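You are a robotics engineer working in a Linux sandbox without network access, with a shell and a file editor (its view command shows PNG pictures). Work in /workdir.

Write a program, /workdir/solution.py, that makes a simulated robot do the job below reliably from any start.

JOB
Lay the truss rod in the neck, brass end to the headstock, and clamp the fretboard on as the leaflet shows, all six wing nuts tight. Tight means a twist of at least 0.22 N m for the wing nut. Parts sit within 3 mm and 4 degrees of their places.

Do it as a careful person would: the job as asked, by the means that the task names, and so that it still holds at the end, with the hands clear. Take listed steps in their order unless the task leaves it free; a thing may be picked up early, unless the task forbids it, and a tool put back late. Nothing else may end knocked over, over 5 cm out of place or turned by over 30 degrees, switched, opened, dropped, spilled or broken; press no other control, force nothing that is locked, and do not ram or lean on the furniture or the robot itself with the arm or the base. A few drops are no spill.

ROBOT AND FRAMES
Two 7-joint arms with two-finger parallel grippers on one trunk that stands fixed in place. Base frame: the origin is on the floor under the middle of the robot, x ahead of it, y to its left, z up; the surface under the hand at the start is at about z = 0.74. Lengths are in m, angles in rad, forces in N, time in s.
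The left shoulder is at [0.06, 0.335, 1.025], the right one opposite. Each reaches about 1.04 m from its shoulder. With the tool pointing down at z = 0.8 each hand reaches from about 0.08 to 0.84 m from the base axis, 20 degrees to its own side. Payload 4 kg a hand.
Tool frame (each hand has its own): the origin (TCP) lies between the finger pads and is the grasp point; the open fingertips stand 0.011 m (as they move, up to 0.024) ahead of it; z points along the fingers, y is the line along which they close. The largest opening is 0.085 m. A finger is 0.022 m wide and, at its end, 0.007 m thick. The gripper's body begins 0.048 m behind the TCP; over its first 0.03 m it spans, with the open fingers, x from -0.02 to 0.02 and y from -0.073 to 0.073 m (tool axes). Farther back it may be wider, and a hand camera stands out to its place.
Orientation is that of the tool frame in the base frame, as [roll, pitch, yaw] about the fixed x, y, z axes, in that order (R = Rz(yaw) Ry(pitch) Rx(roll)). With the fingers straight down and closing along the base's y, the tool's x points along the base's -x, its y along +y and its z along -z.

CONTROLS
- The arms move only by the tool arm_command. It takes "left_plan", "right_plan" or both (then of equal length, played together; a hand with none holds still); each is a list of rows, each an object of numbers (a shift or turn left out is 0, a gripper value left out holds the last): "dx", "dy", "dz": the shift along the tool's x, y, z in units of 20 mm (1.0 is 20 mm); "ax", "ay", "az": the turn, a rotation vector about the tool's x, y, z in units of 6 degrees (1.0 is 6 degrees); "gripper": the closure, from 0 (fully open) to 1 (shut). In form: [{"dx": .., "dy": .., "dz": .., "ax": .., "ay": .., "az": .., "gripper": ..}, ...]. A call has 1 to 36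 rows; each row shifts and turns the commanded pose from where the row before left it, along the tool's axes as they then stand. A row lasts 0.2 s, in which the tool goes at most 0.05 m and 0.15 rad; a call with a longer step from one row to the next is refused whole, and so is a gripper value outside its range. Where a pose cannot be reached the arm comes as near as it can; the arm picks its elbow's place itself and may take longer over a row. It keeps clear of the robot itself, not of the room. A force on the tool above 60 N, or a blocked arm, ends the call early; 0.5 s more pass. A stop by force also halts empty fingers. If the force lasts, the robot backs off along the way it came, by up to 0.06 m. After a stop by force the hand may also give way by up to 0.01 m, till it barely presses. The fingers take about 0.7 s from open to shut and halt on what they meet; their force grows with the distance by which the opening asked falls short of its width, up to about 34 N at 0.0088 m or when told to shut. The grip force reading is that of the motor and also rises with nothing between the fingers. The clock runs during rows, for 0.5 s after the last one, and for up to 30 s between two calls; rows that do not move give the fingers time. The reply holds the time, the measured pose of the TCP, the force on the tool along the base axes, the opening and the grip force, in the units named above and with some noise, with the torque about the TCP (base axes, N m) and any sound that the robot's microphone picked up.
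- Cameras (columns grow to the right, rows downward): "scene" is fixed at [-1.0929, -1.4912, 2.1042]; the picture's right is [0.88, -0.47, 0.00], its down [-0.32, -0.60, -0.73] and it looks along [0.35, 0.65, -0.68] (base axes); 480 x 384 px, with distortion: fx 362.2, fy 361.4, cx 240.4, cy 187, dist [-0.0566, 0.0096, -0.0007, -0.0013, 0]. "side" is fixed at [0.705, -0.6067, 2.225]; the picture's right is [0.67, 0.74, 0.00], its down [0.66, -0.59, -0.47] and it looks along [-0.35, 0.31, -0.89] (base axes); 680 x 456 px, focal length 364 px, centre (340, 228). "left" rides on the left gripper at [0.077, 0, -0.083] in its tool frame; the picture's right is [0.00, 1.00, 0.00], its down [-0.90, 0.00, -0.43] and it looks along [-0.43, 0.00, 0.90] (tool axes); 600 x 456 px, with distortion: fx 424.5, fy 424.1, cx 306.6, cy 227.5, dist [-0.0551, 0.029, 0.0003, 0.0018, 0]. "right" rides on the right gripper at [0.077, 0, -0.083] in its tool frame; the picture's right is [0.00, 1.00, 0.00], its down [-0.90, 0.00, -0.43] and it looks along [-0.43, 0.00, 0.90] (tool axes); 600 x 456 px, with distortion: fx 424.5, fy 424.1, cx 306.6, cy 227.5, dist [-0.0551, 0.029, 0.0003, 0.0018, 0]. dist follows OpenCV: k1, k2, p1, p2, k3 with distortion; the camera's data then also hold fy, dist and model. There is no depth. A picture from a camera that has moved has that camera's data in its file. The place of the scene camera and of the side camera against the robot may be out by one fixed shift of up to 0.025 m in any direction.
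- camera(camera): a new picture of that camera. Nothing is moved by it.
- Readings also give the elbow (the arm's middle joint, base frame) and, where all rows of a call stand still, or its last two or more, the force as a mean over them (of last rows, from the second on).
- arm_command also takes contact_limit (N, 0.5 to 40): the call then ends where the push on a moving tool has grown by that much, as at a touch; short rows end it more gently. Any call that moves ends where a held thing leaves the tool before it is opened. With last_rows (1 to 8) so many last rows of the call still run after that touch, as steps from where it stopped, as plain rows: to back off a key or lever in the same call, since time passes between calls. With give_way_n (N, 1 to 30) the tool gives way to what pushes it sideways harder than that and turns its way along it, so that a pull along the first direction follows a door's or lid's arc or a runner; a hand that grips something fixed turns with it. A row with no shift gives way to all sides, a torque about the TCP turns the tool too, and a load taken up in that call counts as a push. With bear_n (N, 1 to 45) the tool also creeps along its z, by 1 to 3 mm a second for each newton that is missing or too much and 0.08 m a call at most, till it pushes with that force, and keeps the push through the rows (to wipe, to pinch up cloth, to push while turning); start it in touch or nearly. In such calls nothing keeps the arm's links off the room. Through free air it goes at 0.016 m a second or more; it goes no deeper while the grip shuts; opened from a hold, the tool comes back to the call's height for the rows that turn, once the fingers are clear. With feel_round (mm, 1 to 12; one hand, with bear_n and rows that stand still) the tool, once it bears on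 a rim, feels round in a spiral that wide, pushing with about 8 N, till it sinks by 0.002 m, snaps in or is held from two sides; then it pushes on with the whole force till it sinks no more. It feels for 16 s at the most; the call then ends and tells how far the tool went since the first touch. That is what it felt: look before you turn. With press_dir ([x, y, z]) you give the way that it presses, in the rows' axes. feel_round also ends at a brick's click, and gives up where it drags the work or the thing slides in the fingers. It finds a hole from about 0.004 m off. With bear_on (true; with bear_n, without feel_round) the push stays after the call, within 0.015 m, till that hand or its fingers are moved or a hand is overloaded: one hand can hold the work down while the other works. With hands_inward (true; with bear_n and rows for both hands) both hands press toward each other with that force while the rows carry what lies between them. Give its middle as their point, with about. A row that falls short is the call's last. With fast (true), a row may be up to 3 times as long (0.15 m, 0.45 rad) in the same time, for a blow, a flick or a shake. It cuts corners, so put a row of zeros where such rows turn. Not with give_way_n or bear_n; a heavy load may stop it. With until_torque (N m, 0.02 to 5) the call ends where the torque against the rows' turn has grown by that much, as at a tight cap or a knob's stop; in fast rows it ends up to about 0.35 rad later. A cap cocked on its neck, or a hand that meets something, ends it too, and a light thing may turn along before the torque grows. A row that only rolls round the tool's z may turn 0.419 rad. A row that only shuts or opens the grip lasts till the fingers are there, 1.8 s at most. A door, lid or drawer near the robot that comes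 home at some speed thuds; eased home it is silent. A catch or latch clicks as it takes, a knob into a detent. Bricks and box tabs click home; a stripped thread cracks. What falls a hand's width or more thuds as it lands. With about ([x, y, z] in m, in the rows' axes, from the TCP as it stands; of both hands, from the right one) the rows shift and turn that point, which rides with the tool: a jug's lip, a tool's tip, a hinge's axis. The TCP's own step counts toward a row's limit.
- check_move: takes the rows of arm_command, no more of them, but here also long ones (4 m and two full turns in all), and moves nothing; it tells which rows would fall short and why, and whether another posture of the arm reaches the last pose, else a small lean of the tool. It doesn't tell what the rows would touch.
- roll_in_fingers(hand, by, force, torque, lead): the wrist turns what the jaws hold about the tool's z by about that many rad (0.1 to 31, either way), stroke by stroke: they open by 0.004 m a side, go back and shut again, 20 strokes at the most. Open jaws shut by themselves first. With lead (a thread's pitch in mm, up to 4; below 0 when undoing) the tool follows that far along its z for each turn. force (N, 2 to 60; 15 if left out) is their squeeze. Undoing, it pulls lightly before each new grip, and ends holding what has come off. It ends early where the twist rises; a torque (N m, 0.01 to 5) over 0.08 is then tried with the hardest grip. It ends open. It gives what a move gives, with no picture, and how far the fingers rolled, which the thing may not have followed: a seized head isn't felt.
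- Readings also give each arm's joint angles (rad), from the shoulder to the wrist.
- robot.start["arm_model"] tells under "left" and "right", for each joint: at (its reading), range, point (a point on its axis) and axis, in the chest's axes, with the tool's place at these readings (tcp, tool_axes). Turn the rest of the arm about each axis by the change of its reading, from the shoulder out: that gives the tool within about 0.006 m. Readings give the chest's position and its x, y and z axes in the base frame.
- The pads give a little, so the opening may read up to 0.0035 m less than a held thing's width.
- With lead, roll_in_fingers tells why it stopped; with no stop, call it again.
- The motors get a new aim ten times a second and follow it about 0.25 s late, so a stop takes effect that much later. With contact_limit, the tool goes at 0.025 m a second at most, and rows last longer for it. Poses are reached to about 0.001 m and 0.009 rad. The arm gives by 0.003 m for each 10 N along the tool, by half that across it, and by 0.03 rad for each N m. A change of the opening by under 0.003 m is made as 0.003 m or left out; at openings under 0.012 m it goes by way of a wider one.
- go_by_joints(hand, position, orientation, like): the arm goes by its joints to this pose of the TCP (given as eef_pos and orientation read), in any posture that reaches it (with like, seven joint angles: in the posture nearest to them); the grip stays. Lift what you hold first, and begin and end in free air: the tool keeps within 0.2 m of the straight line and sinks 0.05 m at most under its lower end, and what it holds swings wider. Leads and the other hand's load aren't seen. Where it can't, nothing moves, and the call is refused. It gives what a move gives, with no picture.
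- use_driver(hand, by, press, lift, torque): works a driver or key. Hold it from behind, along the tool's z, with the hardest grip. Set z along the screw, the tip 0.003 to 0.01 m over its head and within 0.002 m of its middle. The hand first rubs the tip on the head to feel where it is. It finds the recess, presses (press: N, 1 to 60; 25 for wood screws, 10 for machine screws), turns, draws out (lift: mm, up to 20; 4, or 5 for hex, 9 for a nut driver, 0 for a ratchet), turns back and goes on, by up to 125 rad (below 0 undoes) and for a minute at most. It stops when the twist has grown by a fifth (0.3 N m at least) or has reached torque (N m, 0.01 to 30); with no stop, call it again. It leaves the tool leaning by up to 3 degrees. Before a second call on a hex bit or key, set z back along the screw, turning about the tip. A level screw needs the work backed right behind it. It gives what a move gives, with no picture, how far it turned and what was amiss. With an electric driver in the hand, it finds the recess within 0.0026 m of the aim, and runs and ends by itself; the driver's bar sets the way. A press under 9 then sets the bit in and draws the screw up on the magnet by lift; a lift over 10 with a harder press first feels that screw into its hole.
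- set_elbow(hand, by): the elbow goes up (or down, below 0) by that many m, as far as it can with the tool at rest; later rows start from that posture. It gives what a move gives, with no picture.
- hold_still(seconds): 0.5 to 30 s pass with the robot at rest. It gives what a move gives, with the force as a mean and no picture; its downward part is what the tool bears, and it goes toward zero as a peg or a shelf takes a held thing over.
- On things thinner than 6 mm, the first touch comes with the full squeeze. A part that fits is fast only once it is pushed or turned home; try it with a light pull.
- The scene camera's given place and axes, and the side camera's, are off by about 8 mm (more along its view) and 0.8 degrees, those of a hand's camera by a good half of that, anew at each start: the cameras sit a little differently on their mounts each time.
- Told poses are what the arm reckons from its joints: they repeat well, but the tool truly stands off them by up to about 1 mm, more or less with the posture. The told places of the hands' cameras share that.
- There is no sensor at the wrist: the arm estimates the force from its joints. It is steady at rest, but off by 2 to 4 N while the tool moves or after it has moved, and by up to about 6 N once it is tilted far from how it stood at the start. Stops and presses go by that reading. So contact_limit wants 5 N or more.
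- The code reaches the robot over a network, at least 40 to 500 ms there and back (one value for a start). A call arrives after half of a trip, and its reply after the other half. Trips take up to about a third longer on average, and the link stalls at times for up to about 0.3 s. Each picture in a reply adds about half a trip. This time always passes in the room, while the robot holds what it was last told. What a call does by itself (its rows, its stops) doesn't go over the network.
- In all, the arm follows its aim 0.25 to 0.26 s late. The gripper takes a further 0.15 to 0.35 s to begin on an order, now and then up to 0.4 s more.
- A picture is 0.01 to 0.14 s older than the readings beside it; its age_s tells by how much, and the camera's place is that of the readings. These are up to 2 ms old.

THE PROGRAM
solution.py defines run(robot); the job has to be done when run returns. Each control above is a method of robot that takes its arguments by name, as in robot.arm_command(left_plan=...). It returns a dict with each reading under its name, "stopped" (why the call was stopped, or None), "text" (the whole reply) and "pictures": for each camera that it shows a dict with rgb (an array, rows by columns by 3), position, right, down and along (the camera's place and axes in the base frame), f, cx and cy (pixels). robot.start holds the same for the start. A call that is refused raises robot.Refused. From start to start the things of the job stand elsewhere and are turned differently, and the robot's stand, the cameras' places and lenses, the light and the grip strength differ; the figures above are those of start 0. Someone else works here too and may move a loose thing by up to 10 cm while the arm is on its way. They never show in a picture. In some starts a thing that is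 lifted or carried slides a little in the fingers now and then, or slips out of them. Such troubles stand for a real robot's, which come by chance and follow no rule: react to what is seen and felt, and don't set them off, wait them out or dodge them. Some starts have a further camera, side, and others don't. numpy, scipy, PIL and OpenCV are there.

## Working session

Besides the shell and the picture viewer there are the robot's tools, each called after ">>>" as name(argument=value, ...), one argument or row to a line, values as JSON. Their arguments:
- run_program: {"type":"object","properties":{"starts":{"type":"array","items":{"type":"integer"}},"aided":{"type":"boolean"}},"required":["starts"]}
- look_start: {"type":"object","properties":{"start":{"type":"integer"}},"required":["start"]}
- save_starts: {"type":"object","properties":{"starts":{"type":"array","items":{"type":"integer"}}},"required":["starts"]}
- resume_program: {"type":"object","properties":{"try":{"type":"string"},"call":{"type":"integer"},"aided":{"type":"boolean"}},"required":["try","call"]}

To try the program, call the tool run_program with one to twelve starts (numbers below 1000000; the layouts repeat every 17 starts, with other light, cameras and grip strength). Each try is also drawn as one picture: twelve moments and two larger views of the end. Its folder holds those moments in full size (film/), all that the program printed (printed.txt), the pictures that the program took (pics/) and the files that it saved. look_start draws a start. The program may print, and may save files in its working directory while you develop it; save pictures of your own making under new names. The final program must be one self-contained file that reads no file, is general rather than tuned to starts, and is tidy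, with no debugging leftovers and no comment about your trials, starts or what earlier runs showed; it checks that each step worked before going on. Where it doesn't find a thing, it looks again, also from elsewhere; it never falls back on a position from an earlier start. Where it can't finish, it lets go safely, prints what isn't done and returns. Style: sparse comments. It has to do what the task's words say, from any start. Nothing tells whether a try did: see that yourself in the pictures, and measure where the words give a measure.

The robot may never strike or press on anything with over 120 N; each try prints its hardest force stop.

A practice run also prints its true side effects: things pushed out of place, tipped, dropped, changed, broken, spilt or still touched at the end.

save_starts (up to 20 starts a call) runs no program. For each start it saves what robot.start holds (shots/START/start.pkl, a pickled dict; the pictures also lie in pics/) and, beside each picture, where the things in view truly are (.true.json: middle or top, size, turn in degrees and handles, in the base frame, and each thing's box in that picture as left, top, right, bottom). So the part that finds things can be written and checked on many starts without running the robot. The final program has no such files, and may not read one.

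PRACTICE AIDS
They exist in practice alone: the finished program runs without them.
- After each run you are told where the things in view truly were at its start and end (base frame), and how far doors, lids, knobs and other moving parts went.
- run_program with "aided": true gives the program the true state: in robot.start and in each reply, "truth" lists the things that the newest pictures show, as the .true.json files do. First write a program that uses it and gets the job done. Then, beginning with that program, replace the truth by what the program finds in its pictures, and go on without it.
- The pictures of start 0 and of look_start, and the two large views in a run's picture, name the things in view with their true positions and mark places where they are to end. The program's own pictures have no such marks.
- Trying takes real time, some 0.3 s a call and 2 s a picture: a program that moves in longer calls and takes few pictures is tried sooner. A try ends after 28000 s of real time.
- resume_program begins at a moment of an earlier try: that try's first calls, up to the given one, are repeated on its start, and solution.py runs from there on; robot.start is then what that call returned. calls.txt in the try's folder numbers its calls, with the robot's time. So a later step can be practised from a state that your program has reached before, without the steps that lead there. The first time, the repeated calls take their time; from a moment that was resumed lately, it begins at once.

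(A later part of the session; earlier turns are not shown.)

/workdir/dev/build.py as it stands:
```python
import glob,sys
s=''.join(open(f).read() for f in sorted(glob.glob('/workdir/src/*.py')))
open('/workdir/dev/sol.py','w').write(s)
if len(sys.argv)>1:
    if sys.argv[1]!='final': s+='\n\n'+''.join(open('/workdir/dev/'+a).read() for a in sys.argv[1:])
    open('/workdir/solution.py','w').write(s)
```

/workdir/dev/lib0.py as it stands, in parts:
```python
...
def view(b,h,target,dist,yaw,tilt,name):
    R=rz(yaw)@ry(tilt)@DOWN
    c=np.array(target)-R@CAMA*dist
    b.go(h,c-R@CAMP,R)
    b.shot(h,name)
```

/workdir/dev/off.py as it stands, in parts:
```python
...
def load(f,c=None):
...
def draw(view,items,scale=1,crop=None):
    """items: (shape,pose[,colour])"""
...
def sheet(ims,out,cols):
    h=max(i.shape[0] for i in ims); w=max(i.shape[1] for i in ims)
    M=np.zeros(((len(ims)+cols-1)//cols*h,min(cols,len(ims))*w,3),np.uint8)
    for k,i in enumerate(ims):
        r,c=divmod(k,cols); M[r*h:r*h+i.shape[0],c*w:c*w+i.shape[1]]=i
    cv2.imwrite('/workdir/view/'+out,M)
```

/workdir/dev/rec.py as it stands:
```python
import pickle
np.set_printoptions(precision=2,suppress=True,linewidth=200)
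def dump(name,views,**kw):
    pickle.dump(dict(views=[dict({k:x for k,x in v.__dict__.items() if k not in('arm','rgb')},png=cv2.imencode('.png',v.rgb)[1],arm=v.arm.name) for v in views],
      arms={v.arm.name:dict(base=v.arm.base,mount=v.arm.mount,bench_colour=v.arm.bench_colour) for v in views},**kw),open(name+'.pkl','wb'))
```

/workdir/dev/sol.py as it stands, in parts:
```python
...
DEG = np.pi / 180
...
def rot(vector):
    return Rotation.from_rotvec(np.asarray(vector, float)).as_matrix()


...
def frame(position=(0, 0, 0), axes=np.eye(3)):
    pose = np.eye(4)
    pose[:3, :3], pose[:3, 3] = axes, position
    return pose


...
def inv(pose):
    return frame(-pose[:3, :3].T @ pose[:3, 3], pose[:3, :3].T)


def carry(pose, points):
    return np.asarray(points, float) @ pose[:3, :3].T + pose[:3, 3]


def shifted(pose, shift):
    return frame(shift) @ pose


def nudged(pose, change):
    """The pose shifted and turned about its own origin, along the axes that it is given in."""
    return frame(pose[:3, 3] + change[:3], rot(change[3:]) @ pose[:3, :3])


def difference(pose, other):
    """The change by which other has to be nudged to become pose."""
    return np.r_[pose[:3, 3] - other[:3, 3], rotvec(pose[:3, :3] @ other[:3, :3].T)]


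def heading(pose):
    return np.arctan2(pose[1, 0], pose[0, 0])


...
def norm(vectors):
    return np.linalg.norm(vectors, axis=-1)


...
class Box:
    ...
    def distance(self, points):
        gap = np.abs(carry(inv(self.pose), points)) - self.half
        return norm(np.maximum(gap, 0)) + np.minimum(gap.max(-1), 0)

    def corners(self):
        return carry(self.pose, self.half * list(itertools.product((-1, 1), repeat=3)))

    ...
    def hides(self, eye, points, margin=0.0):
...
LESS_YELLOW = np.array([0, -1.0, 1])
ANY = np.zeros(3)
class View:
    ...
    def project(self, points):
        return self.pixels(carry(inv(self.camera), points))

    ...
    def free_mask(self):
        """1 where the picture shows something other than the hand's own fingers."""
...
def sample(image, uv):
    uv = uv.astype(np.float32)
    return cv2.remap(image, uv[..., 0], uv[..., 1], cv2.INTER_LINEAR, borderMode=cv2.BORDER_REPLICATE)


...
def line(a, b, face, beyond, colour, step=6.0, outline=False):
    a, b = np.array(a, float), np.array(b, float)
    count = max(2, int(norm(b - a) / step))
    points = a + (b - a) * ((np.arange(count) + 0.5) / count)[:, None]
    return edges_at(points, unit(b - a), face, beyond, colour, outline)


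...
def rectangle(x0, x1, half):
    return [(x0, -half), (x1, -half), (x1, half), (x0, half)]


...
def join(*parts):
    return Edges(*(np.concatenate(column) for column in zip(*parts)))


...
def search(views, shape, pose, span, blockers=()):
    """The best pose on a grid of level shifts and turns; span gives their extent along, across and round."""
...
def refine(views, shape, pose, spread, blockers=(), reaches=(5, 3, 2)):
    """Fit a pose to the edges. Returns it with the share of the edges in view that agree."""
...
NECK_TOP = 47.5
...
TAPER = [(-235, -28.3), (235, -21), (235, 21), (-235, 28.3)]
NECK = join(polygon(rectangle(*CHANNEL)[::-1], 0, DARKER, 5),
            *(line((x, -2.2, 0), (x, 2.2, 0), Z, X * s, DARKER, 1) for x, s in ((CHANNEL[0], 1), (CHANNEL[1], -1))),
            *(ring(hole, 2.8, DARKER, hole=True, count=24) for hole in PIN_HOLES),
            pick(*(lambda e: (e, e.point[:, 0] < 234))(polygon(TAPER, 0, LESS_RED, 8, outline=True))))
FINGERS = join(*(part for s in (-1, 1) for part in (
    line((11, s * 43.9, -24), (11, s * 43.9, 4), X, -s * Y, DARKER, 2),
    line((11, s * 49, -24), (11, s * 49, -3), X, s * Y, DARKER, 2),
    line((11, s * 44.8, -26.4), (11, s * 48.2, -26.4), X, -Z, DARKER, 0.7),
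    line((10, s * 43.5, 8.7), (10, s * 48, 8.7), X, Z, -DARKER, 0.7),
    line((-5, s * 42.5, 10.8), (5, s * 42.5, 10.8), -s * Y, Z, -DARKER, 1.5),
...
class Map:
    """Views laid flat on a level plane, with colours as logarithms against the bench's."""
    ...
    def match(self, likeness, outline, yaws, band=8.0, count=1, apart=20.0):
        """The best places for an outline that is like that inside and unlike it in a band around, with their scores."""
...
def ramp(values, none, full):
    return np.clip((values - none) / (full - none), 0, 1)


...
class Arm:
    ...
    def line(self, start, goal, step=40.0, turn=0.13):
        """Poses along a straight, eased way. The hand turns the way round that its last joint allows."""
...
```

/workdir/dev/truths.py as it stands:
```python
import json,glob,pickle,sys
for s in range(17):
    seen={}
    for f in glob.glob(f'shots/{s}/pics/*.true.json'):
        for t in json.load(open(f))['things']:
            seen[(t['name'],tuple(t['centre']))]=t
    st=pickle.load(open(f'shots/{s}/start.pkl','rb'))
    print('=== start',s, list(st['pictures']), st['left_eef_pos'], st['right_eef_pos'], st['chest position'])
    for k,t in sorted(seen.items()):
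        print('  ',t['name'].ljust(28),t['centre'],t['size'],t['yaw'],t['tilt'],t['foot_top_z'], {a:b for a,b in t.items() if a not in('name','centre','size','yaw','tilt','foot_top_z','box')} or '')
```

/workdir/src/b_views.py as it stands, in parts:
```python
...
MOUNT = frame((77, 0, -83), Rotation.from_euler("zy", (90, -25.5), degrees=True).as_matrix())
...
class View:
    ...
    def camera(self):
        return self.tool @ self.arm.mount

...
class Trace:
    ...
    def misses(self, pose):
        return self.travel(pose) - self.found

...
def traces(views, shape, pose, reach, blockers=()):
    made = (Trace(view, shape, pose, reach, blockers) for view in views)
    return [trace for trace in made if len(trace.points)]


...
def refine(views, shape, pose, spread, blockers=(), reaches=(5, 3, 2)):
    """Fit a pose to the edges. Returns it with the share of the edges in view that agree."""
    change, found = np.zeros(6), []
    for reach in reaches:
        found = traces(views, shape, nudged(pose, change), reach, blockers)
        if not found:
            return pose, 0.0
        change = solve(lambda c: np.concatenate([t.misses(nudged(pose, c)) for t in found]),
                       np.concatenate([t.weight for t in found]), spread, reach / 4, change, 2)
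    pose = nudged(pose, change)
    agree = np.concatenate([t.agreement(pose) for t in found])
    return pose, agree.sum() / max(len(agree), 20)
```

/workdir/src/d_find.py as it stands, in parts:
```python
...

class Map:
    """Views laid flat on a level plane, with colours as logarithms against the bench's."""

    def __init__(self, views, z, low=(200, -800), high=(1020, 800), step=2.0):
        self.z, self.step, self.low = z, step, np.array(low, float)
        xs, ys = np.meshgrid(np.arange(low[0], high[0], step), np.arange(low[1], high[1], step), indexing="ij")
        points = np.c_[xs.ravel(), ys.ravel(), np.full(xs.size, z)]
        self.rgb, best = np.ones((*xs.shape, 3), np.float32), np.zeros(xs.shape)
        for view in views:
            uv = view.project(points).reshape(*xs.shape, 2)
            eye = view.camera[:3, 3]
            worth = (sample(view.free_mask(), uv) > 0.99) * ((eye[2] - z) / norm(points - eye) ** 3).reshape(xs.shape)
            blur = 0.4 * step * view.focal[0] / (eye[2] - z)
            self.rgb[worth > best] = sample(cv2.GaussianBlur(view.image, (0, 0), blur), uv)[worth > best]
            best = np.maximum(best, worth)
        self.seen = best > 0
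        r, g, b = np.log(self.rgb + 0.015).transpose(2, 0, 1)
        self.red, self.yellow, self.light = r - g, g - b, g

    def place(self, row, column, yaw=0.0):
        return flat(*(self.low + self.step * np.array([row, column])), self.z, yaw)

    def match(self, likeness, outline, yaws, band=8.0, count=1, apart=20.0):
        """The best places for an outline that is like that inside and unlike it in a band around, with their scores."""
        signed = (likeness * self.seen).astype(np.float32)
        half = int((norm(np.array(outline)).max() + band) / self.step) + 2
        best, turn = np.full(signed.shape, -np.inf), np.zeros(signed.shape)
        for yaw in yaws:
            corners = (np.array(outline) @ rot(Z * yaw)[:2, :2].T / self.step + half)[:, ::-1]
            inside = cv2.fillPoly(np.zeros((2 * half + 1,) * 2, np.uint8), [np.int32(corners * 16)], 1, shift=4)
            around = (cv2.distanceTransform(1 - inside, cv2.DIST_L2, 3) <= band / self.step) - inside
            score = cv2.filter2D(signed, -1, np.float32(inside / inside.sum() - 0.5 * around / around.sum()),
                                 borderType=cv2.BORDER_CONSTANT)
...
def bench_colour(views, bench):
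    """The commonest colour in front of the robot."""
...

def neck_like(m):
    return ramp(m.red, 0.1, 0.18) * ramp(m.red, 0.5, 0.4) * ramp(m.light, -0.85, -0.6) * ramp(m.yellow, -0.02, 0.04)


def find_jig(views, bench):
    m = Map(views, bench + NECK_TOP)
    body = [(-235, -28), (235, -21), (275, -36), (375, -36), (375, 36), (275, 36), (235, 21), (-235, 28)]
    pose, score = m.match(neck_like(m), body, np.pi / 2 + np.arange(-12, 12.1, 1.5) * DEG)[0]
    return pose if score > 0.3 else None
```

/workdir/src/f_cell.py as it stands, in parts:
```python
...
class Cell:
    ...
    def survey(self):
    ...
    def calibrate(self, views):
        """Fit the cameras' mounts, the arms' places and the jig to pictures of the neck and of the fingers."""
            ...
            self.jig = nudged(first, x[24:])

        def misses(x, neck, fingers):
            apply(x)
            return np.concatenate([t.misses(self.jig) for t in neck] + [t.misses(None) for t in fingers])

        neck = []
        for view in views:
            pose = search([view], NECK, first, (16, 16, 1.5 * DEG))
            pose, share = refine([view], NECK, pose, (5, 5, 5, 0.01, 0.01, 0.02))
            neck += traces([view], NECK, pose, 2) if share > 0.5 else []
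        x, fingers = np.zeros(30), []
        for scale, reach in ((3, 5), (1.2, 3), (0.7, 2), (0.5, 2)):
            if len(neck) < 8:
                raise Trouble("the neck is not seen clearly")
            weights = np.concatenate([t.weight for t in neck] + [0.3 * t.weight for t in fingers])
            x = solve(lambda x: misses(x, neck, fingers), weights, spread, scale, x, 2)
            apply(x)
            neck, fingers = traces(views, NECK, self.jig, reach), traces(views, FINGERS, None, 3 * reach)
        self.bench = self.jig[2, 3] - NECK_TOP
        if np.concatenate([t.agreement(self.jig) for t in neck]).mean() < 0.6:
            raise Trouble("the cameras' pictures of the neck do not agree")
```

```bash
cd /workdir; python3 - <<'E'
s=open('src/d_find.py').read()
s=s.replace('''    body = [(-235, -28), (235, -21), (275, -36), (375, -36), (375, 36), (275, 36), (235, 21), (-235, 28)]
''','''    side = [(-235, 28), (235, 21), (273, 38), (387, 38), (417, 12)]
    body = side + [(x, -y) for x, y in side[::-1]]
''')
open('src/d_find.py','w').write(s)
s=open('src/b_views.py').read()
s=s.replace('''    pose = nudged(pose, change)
    agree = np.concatenate([t.agreement(pose) for t in found])
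    return pose, agree.sum() / max(len(agree), 20)
''','''    return nudged(pose, change), agreement(found, nudged(pose, change))


def agreement(found, pose):
    """The share of the edges in view that agree, of those that run along the part or of the others if that is less."""
    agree = np.concatenate([t.agreement(pose) for t in found])
    along = np.concatenate([np.abs(t.edges.along[:, 0]) > 0.8 for t in found])
    return min(agree.sum() / max(len(agree), 20), *((agree[kind].sum() + 2) / (kind.sum() + 2) for kind in (along, ~along)))
''')
open('src/b_views.py','w').write(s)
s=open('src/f_cell.py').read()
s=s.replace("np.concatenate([t.agreement(self.jig) for t in neck]).mean() < 0.6","agreement(neck, self.jig) < 0.7")
open('src/f_cell.py','w').write(s)
E
python3 dev/build.py
cat > dev/t11.py <<'E'
from off import *
for r in sorted(glob.glob('runs/00[89]*')):
    c,ov,d=load(r+'/survey.pkl'); _,vs,_=load(r+'/cal.pkl',c)
    for a in c.arms:
        a.mount=MOUNT; a.base=np.eye(4); a.bench_colour=bench_colour([v for v in ov if v.arm is a],740)
    if '008' in r:
        class R: start=pickle.load(open(f'shots/{r[-1]}/start.pkl','rb'))
        c2=Cell(R)
        for v in ov+vs: v.told=shifted(v.told,-getattr(c2,v.arm.name).offset); v.__dict__.pop('fix',0)
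    c.jig=find_jig(ov,740); j0=c.jig[:3,3]; c.calibrate(vs)
    print(r,j0,c.jig[:3,3],'%.2f'%(heading(c.jig)/DEG),'%.2f'%agreement(traces(vs,NECK,c.jig,2),c.jig),difference(c.left.base@c.jig,c.jig)[:3],[difference(a.mount,MOUNT)[:3] for a in c.arms])
    import os; os.makedirs('data',exist_ok=True)
    exec(open('dev/rec.py').read()); k=r.split('start')[1]; dump('data/survey'+k,ov,jig=c.jig); dump('data/cal'+k,vs,jig=c.jig)
    # finger residuals
    for a in c.arms:
        G={}
        for t in traces([v for v in vs if v.arm is a],FINGERS,None,5):
            m=t.misses(None); sc=norm(carry(t.view.tool,t.points)-t.view.camera[:3,3])/424
            for p,b,f,mm,w in zip(t.points,t.edges.beyond,t.edges.face,m*sc,t.weight):
                k=(int(np.sign(p[1])),int(abs(f[0])),int(b[0]),int(b[1]*np.sign(p[1])),int(b[2]))
                if w>.5:G.setdefault(k,[]).append(-mm)
        print('    ',np.array([np.median(v) for k,v in sorted(G.items())]))
print(sorted(G))
E
python3 dev/t11.py
```

```text
runs/008_start8 [554.  206.  787.5] [556.59 205.07 787.4 ] 90.00 0.99 [ 0.02  0.1  -0.07] [array([ 1.58, -1.94,  1.05]), array([-2.57, -0.19,  0.49])]
     [-0.07  0.1  -0.01  0.01  0.11 -0.01 -0.06  0.02 -0.01  0.13  0.02 -0.01]
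     [ 0.01  0.11 -0.04  0.11  0.12 -0.04  0.04  0.07 -0.03  0.22  0.01 -0.06]
runs/008_start9 [552.  -96.  787.5] [557.05 -94.6  788.04] 90.10 0.93 [0.27 0.01 0.43] [array([ 1.52, -5.26,  2.35]), array([-0.15,  1.02,  9.  ])]
     [-0.04 -0.   -0.03  0.15  0.01 -0.02 -0.08  0.11 -0.    0.01  0.13  0.  ]
     [-0.04  0.05 -0.02  0.06 -0.02  0.05  0.05 -0.05 -0.06 -0.02]
runs/009_start0 [550.  104.  787.5] [556.99 105.59 786.7 ] 90.08 0.94 [ 0.09 -0.14  0.22] [array([ 7.53, -0.48, -2.59]), array([ 1.87, -3.01, -2.34])]
     [-0.02  0.1  -0.05 -0.06  0.17 -0.02  0.01  0.13 -0.07  0.05  0.14 -0.  ]
     [ 0.02  0.09 -0.08  0.02  0.12 -0.03  0.01  0.25 -0.06 -0.06  0.2  -0.02]
runs/009_start1 [550.  118.  787.5] [556.64 106.1  786.98] 90.08 0.98 [-0.86  0.43 -0.07] [array([-3.05,  2.82, 12.13]), array([-3.17, -0.57,  0.44])]
     [-0.07  0.14 -0.04  0.14 -0.   -0.03  0.02 -0.03 -0.02 -0.02]
     [-0.12  0.08 -0.01 -0.03  0.19  0.03 -0.05  0.1  -0.01 -0.01  0.08  0.02]
runs/009_start14 [556.  104.  787.5] [556.74 104.74 787.44] 89.99 1.00 [-0.54  0.69 -0.11] [array([-0.7 , -4.51,  2.27]), array([-5.7 , -1.64,  4.83])]
     [-0.03  0.11 -0.03  0.01  0.09 -0.02 -0.04  0.12 -0.01  0.02  0.09 -0.03]
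     [-0.05  0.12 -0.03  0.01  0.14 -0.   -0.03  0.11 -0.04  0.08  0.08  0.  ]
runs/009_start5 [552.  104.  787.5] [556.8  105.11 786.75] 90.02 1.00 [0.17 0.09 0.07] [array([ 6.54,  2.85, -0.25]), array([ 0.43, -5.63, -0.39])]
     [-0.01  0.18 -0.06 -0.06  0.23 -0.04 -0.01  0.06 -0.08  0.05  0.14 -0.03]
     [ 0.02  0.09 -0.05  0.08  0.09 -0.04 -0.    0.2  -0.03 -0.    0.13 -0.03]
[(-1, 0, -1, 0, 0), (-1, 0, 0, 0, 1), (-1, 1, 0, -1, 0), (-1, 1, 0, 0, -1), (-1, 1, 0, 0, 1), (-1, 1, 0, 1, 0), (1, 0, -1, 0, 0), (1, 0, 0, 0, 1), (1, 1, 0, -1, 0), (1, 1, 0, 0, -1), (1, 1, 0, 0, 1), (1, 1, 0, 1, 0)]
```

```bash
cd /workdir; sed -i 's/(16, 16, 1.5 \* DEG)/(24, 16, 1.5 * DEG)/' src/f_cell.py; python3 dev/build.py; cat > dev/t12.py <<'E'
from off import *
ims=[]
for k in (0,1,5,8,9,14):
    c,ov,d=load(f'data/survey{k}.pkl'); jig=d['jig']
    m=Map(ov,jig[2,3]-NECK_TOP)
    white=ramp(m.yellow,-.06,-.14)*ramp(m.light,-.5,-.2)
    p,s=m.match(white,rectangle(-190,190,10),np.pi/2+np.arange(-30,31,2)*DEG)[0]
    def shape(w,a):
        u=np.array([0,-np.sin(a),np.cos(a)]); n=np.cross(X,u)*-1
        if n[1]<0:n=-n
        return join(line(-X*w,X*w,n,-u,-LESS_YELLOW,8),line(X*w,X*w+u*300,n,X,ANY,8),line(-X*w,-X*w+u*300,n,-X,ANY,8))
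    p0=p@frame((0,10,0)); best=[]
    for w in (180,185,190,195,200):
      for a in (20,24,28,32,36):
        q=search(ov,shape(w,a*DEG),p0,(20,20,3*DEG)); q,sh=refine(ov,shape(w,a*DEG),q,(5,5,0,0,0,.02)); best.append((np.concatenate([t.agreement(q) for t in traces(ov,shape(w,a*DEG),q,2)]).mean(),w,a,q))
    best.sort(key=lambda b:-b[0]); sh,w,a,q=best[0]
    print(k,p[:3,3],'%.2f'%s,[(round(b[0],2),b[1],b[2]) for b in best[:3]],q[:3,3],(inv(jig)@q)[:3,3],heading(q)/DEG)
    if k in(0,9): ims+=[draw(v,[(shape(w,a*DEG),q)]) for v in ov[::2]]
sheet(ims,'a.png',2)
E
python3 dev/t12.py
```

```text
0 [814.   96.  739.2] 0.78 [(np.float64(0.95), 200, 28), (np.float64(0.93), 195, 36), (np.float64(0.86), 200, 36)] [802.88 106.86 739.2 ] [   0.92 -245.89  -47.5 ] 88.90863501028491
1 [812.   112.   739.48] 0.80 [(np.float64(0.91), 195, 36), (np.float64(0.88), 200, 36), (np.float64(0.85), 195, 20)] [801.09 129.66 739.48] [  23.24 -244.48  -47.5 ] 88.2807240715307
5 [808.   124.   739.25] 0.81 [(np.float64(0.95), 200, 32), (np.float64(0.93), 195, 36), (np.float64(0.92), 200, 36)] [796.18 106.71 739.25] [   1.54 -239.38  -47.5 ] 89.98556444011469
8 [804.  190.  739.9] 0.81 [(np.float64(0.77), 185, 28), (np.float64(0.77), 195, 28), (np.float64(0.77), 200, 28)] [793.19 178.02 739.9 ] [ -27.04 -236.6   -47.5 ] 89.26749890221122
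9 [ 800.   -122.    740.54] 0.82 [(np.float64(0.9), 200, 36), (np.float64(0.86), 200, 32), (np.float64(0.83), 200, 28)] [ 788.04 -112.99  740.54] [ -18.78 -230.96  -47.5 ] 90.01138634522428
14 [798.   100.   739.94] 0.81 [(np.float64(0.9), 200, 36), (np.float64(0.87), 190, 32), (np.float64(0.87), 200, 20)] [787.51  90.1  739.94] [ -14.61 -230.77  -47.5 ] 90.25549891332255
```

View /workdir/view/a.png

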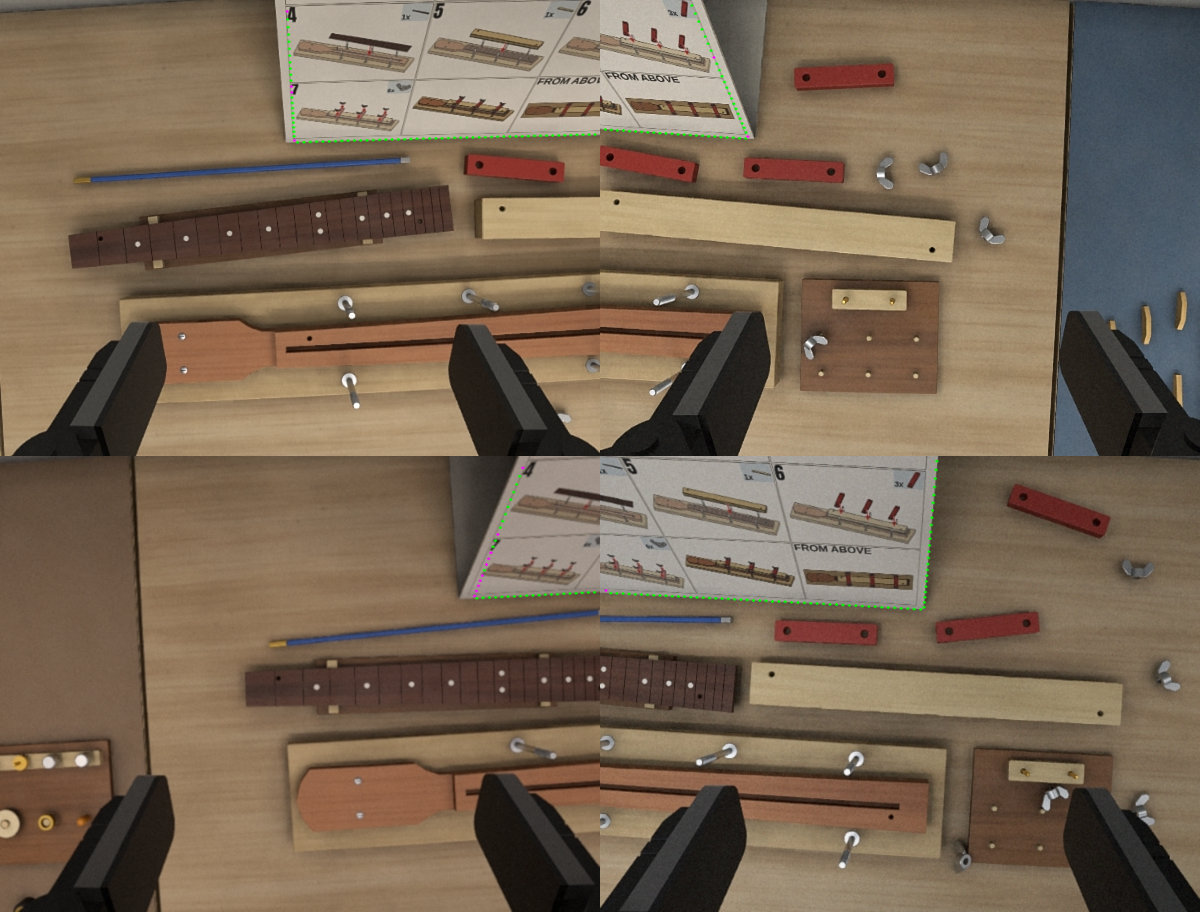

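```bash
cd /workdir; sed -i 's/for w in (180,185,190,195,200)/for w in (204,207,210,213)/; s/for a in (20,24,28,32,36)/for a in (24,26,28,30,32,34,36)/; s/rectangle(-190,190,10)/rectangle(-210,210,10)/; s/round(b\[0\],2)/round(float(b[0]),2)/' dev/t12.py; python3 dev/t12.py
```

```text
0 [814.  108.  739.2] 0.76 [(0.97, 210, 28), (0.97, 204, 30), (0.97, 204, 32)] [802.91 107.44 739.2 ] [   1.49 -245.92  -47.5 ] 88.8917146605507
1 [812.   126.   739.48] 0.78 [(1.0, 210, 30), (0.98, 204, 30), (0.96, 210, 28)] [800.92 125.02 739.48] [  18.6  -244.31  -47.5 ] 88.21977202709638
5 [808.   106.   739.25] 0.81 [(0.98, 210, 28), (0.97, 204, 30), (0.93, 204, 32)] [796.2  104.7  739.25] [  -0.48 -239.4   -47.5 ] 89.98092049682165
8 [804.  208.  739.9] 0.80 [(0.92, 210, 28), (0.89, 204, 30), (0.88, 213, 30)] [793.5  203.52 739.9 ] [  -1.54 -236.91  -47.5 ] 89.26434127832127
9 [ 800.   -104.    740.54] 0.81 [(0.99, 210, 30), (0.98, 204, 30), (0.95, 210, 28)] [ 787.98 -102.91  740.54] [  -8.7  -230.92  -47.5 ] 90.07604918056917
14 [798.    80.   739.94] 0.81 [(1.0, 210, 30), (0.98, 204, 30), (0.98, 204, 32)] [787.48  81.04 739.94] [ -23.67 -230.75  -47.5 ] 90.21147569055508
```

```bash
cd /workdir; python3 dev/truths.py 2>/dev/null | head -5 | cut -c1-300; python3 - <<'E'
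import json,glob,numpy as np
for k in range(17):
    T={}
    for f in glob.glob(f'/workdir/shots/{k}/pics/*.true.json'):
        for x in json.load(open(f))['things']: T[(x['name'],tuple(x['centre']))]=x
    print(k,'bars',[(int(x['centre'][0]*1000),int(x['centre'][1]*1000),int(x['yaw'])%180) for x in T.values() if 'bar' in x['name'] and 'red clamp' in x['name']],'rod',[(int(x['centre'][0]*1000),int(x['centre'][1]*1000)) for x in T.values() if 'truss' in x['name']])
E
```

```text
=== start 0 ['scene', 'right', 'left', 'side'] [0.4411, 0.1291, 1.0413] [0.5449, -0.3107, 0.998] [-0.0001, 0.0, 1.0249]
   blue truss rod               [0.773, 0.376, 0.745] [0.425, 0.006, 0.009] -89.0 0 [0.74, 0.749] 
   brass locating pin           [0.604, -0.231, 0.766] [0.005, 0.005, 0.03] -88.0 0 [0.751, 0.781] 
   brass locating pin           [0.606, -0.287, 0.766] [0.005, 0.005, 0.03] -88.0 0 [0.751, 0.781] 
   long maple caul              [0.689, -0.137, 0.752] [0.44, 0.05, 0.024] -92.0 0 [0.74, 0.764] 
0 bars [(758, 31, 172), (759, -156, 0), (879, -212, 5)] rod [(773, 376)]
1 bars [(757, 10, 0), (773, -173, 179), (781, -378, 164)] rod [(750, 329)]
2 bars [(748, -31, 7), (900, -296, 11), (817, -347, 154)] rod [(767, 288)]
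3 bars [(756, 29, 0), (727, -183, 176), (818, -298, 138)] rod [(753, 327)]
4 bars [(757, 33, 2), (892, -200, 50), (889, -343, 63)] rod [(746, 335)]
5 bars [(741, 6, 177), (813, -140, 91), (888, -305, 143)] rod [(772, 327)]
6 bars [(754, 13, 8), (738, -172, 174), (839, -245, 12)] rod [(760, 308)]
7 bars [(754, -118, 177), (839, -243, 91), (503, -522, 92)] rod [(740, 205)]
8 bars [(752, 149, 8), (878, -162, 103), (900, -238, 103)] rod [(749, 447)]
9 bars [(751, -197, 1), (769, -392, 9), (918, -472, 164)] rod [(752, 134)]
10 bars [(754, -82, 177), (919, -335, 145), (548, -504, 78)] rod [(761, 236)]
11 bars [(751, 24, 172), (747, -162, 171), (745, -344, 179)] rod [(758, 321)]
12 bars [(741, -134, 179), (896, -381, 130), (749, -464, 4)] rod [(765, 197)]
13 bars [(758, -105, 6), (842, -373, 112), (866, -452, 98)] rod [(774, 214)]
14 bars [(757, 10, 0), (757, -145, 0), (836, -226, 146)] rod [(759, 336)]
15 bars [(750, -128, 1), (799, -325, 115), (916, -379, 4)] rod [(762, 235)]
16 bars [(751, -54, 179), (744, -223, 4), (878, -202, 94)] rod [(751, 330)]
```

```bash
cd /workdir; python3 - <<'E'
s=open('src/d_find.py').read()
a=s.index('class Map:'); b=s.index('    def place(')
s=s[:a]+'''class Map:
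    """Views laid flat on a level plane, with colours as logarithms against the bench's."""

    def __init__(self, views, z, blockers=(), area=None, low=(200, -800), high=(1020, 800), step=2.0):
        self.z, self.step, self.low = z, step, np.array(low, float)
        xs, ys = np.meshgrid(np.arange(low[0], high[0], step), np.arange(low[1], high[1], step), indexing="ij")
        self.points = points = np.c_[xs.ravel(), ys.ravel(), np.full(xs.size, z)]
        self.rgb, best = np.ones((*xs.shape, 3), np.float32), np.zeros(xs.shape)
        for view in views:
            uv = view.project(points).reshape(*xs.shape, 2)
            eye = view.camera[:3, 3]
            free = (sample(view.free_mask(), uv) > 0.99).ravel()
            for box in blockers:
                free[free] = ~box.hides(eye, points[free], 3)
            worth = (free * (eye[2] - z) / norm(points - eye) ** 3).reshape(xs.shape)
            blur = 0.4 * step * view.focal[0] / (eye[2] - z)
            self.rgb[worth > best] = sample(cv2.GaussianBlur(view.image, (0, 0), blur), uv)[worth > best]
            best = np.maximum(best, worth)
        self.seen = best > 0
        if area is not None:
            self.seen &= (area.distance(points * (1, 1, 0) + Z * area.pose[2, 3]) < 0).reshape(xs.shape)
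        r, g, b = np.log(self.rgb + 0.015).transpose(2, 0, 1)
        self.red, self.yellow, self.light = r - g, g - b, g

'''+s[b:]
a=s.index('def neck_like')
s=s[:a]+'''def neck_like(m):
    return ramp(m.red, 0.1, 0.18) * ramp(m.red, 0.5, 0.4) * ramp(m.light, -0.85, -0.6) * ramp(m.yellow, -0.02, 0.04)


def bench_like(m):
    return ramp(np.abs(m.red), 0.1, 0.06) * ramp(np.abs(m.yellow), 0.14, 0.08) * ramp(m.light, -0.6, -0.45)


def paper_like(m):
    return ramp(m.yellow, -0.06, -0.14) * ramp(m.light, -0.5, -0.2)


def rod_like(m):
    return ramp(m.yellow, -0.15, -0.45) * ramp(m.red, -0.05, -0.25)


def fretboard_like(m):
    return ramp(m.light, -0.5, -0.75) * ramp(m.red, 0.05, 0.12) * ramp(m.red, 0.5, 0.4) * ramp(m.yellow, 0.08, 0.02)


def caul_like(m):
    around = cv2.GaussianBlur(np.clip(m.light, -0.3, 0.3), (0, 0), 40 / m.step)
    return bench_like(m) * ramp(m.light - around, -0.1, 0.2)


def board_like(m):
    return ramp(m.red, 0.08, 0.14) * ramp(m.red, 0.5, 0.4) * ramp(m.light, -0.3, -0.45) * ramp(m.yellow, -0.02, 0.04)


def bar_like(m):
    return ramp(m.red, 0.4, 0.6)


def steel_like(m):
    return ramp(m.yellow, -0.07, -0.17) * ramp(m.red, -0.35, -0.25) * ramp(m.red, 0.1, 0.0)


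def find_bench(views, z):
    """The bench's top as a box."""
    m = Map(views, z, step=4.0)
    labels, _ = ndimage.label(ndimage.binary_opening((bench_like(m) > 0.5) & m.seen, iterations=2))
    points = m.points[labels.ravel() == np.bincount(labels.ravel())[1:].argmax() + 1]
    return Box(points.min(0) - Z * 100, points.max(0))


def find_jig(views, z):
    m = Map(views, z + NECK_TOP)
    side = [(-235, 28), (235, 21), (273, 38), (387, 38), (417, 12)]
    body = side + [(x, -y) for x, y in side[::-1]]
    pose, score = m.match(neck_like(m), body, np.pi / 2 + np.arange(-12, 12.1, 1.5) * DEG)[0]
    return pose if score > 0.3 else None


def find_leaflet(views, bench):
    """The pose of the leaflet's lower edge."""
    m = Map(views, bench.corners()[-1, 2], area=bench)
    pose, score = m.match(paper_like(m), rectangle(-210, 210, 10), np.pi / 2 + np.arange(-30, 31) * DEG)[0]
    return pose @ frame((0, 11, 0)) if score > 0.5 else None
'''
open('src/d_find.py','w').write(s)
E
python3 dev/build.py; cat > dev/t13.py <<'E'
from off import *
ims=[]
for k in (0,1,5,8,9,14):
    c,ov,d=load(f'data/survey{k}.pkl'); jig=d['jig']; z=jig[2,3]-NECK_TOP
    B=find_bench(ov,z); L=find_leaflet(ov,B); print(k,B.corners()[[0,-1]].ravel(),L[:3,3],heading(L)/DEG)
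    LB=[Box((-215,-130,0),(215,2,305),L@frame(axes=rot(X*30*DEG)))]
    for name,like,h,outl,n in (('rod',rod_like,7,rectangle(-200,192,3.5),2),('fret',fretboard_like,23,TAPER,2),('caul',caul_like,24,rectangle(-220,220,25),2),('board',board_like,9,rectangle(-85,85,70),2),('bar',bar_like,12,rectangle(-62,62,12.5),4)):
        t=time.time(); m=Map(ov,z+h,LB,B); t1=time.time()-t
        yaws=np.pi/2+(np.arange(-90,90,4) if name=='bar' else np.arange(-10,10.1,1))*DEG
        print('  ',name,[(*np.int32(p[:2,3]).tolist(),round(heading(p)/DEG),round(s,2)) for p,s in m.match(like(m),outl,yaws,count=n,apart=60 if name!='bar' else 22)],'%.1f %.1f'%(t1,time.time()-t))
    m=Map(ov,z+10,LB,B)
    ims.append(np.uint8(np.dstack([steel_like(m),steel_like(m)*.8+.2*m.seen,np.maximum(steel_like(m),.5*caul_like(m))])*m.seen[...,None]*255)[::-1,::-1][:,50:-20])
sheet(ims,'a.png',2)
E
python3 dev/t13.py
```

```text
0 [ 200.  -492.   639.2  992.   704.   739.2] [803.   108.19 739.2 ] 89.00000000000001
   rod [(774, 376, 91, 0.82), (774, 438, 91, 0.69)] 0.2 0.6
   fret [(698, 354, 94, 0.84), (694, 414, 93, 0.73)] 0.3 0.7
   caul [(690, -136, 88, 0.92), (688, -196, 88, 0.76)] 0.3 0.6
   board [(560, -260, 91, 0.72), (562, -320, 93, 0.44)] 0.3 0.6
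   bar [(880, -212, 96, 0.94), (758, 28, 84, 0.9), (760, -156, 92, 0.87), (760, 50, 84, 0.76)] 0.2 1.0
1 [ 200.   -492.    639.48  996.    688.    739.48] [801.   124.19 739.48] 89.00000000000001
   rod [(750, 330, 91, 0.78), (752, 270, 91, 0.71)] 0.2 0.6
   fret [(680, 372, 91, 0.85), (678, 432, 91, 0.73)] 0.2 0.5
   caul [(682, -138, 89, 0.91), (684, -78, 89, 0.78)] 0.2 0.5
   board [(536, -256, 94, 0.58), (476, -258, 92, 0.46)] 0.3 0.7
   bar [(774, -172, 88, 0.87), (758, 14, 92, 0.84), (782, -376, 72, 0.83), (756, 36, 92, 0.69)] 0.2 1.0
5 [ 200.   -492.    639.25  992.    700.    739.25] [797.   106.   739.25] 89.99999999999999
   rod [(774, 324, 91, 0.76), (774, 262, 91, 0.68)] 0.3 0.8
   fret [(686, 388, 90, 0.81), (684, 448, 90, 0.7)] 0.3 0.7
   caul [(684, -150, 90, 0.91), (684, -88, 91, 0.79)] 0.2 0.5
   board [(544, -254, 91, 0.57), (484, -256, 92, 0.44)] 0.2 0.5
   bar [(888, -306, 52, 0.94), (812, -142, 0, 0.92), (742, 6, 88, 0.89), (740, -16, 88, 0.74)] 0.2 1.0
8 [ 200.  -392.   639.9  992.   708.   739.9] [793.  208.  739.9] 89.99999999999999
   rod [(748, 442, 88, 0.74), (750, 502, 89, 0.65)] 0.3 0.7
   fret [(678, 454, 91, 0.82), (676, 514, 91, 0.7)] 0.2 0.6
   caul [(676, -84, 93, 0.9), (672, -24, 93, 0.78)] 0.2 0.6
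   board [(544, -158, 93, 0.66), (484, -156, 88, 0.42)] 0.2 0.6
   bar [(752, 150, 96, 0.85), (876, -164, 12, 0.84), (898, -240, 12, 0.81), (754, 128, 96, 0.69)] 0.3 1.1
9 [ 200.   -676.    640.54  992.    504.    740.54] [ 789.   -104.    740.54] 89.99999999999999
   rod [(752, 136, 92, 0.79), (754, 76, 92, 0.67)] 0.3 0.7
   fret [(684, 140, 88, 0.76), (686, 200, 88, 0.66)] 0.2 0.6
   caul [(686, -332, 90, 0.88), (686, -394, 90, 0.74)] 0.2 0.6
   board [(552, -468, 90, 0.8), (492, -470, 93, 0.43)] 0.3 0.7
   bar [(916, -470, 76, 0.91), (752, -198, 92, 0.86), (770, -390, 96, 0.81), (922, -448, 76, 0.72)] 0.3 1.1
14 [ 200.   -492.    639.94  992.    704.    739.94] [787.    80.   739.94] 89.99999999999999
   rod [(760, 332, 92, 0.84), (762, 272, 92, 0.72)] 0.2 0.6
   fret [(684, 378, 86, 0.8), (688, 438, 86, 0.69)] 0.2 0.6
   caul [(688, -146, 86, 0.91), (686, -206, 87, 0.77)] 0.2 0.5
   board [(540, -278, 95, 0.67), (480, -282, 95, 0.47)] 0.2 0.5
   bar [(758, 10, 88, 0.89), (758, -146, 88, 0.86), (836, -226, 56, 0.85), (756, -12, 88, 0.74)] 0.3 1.1
```

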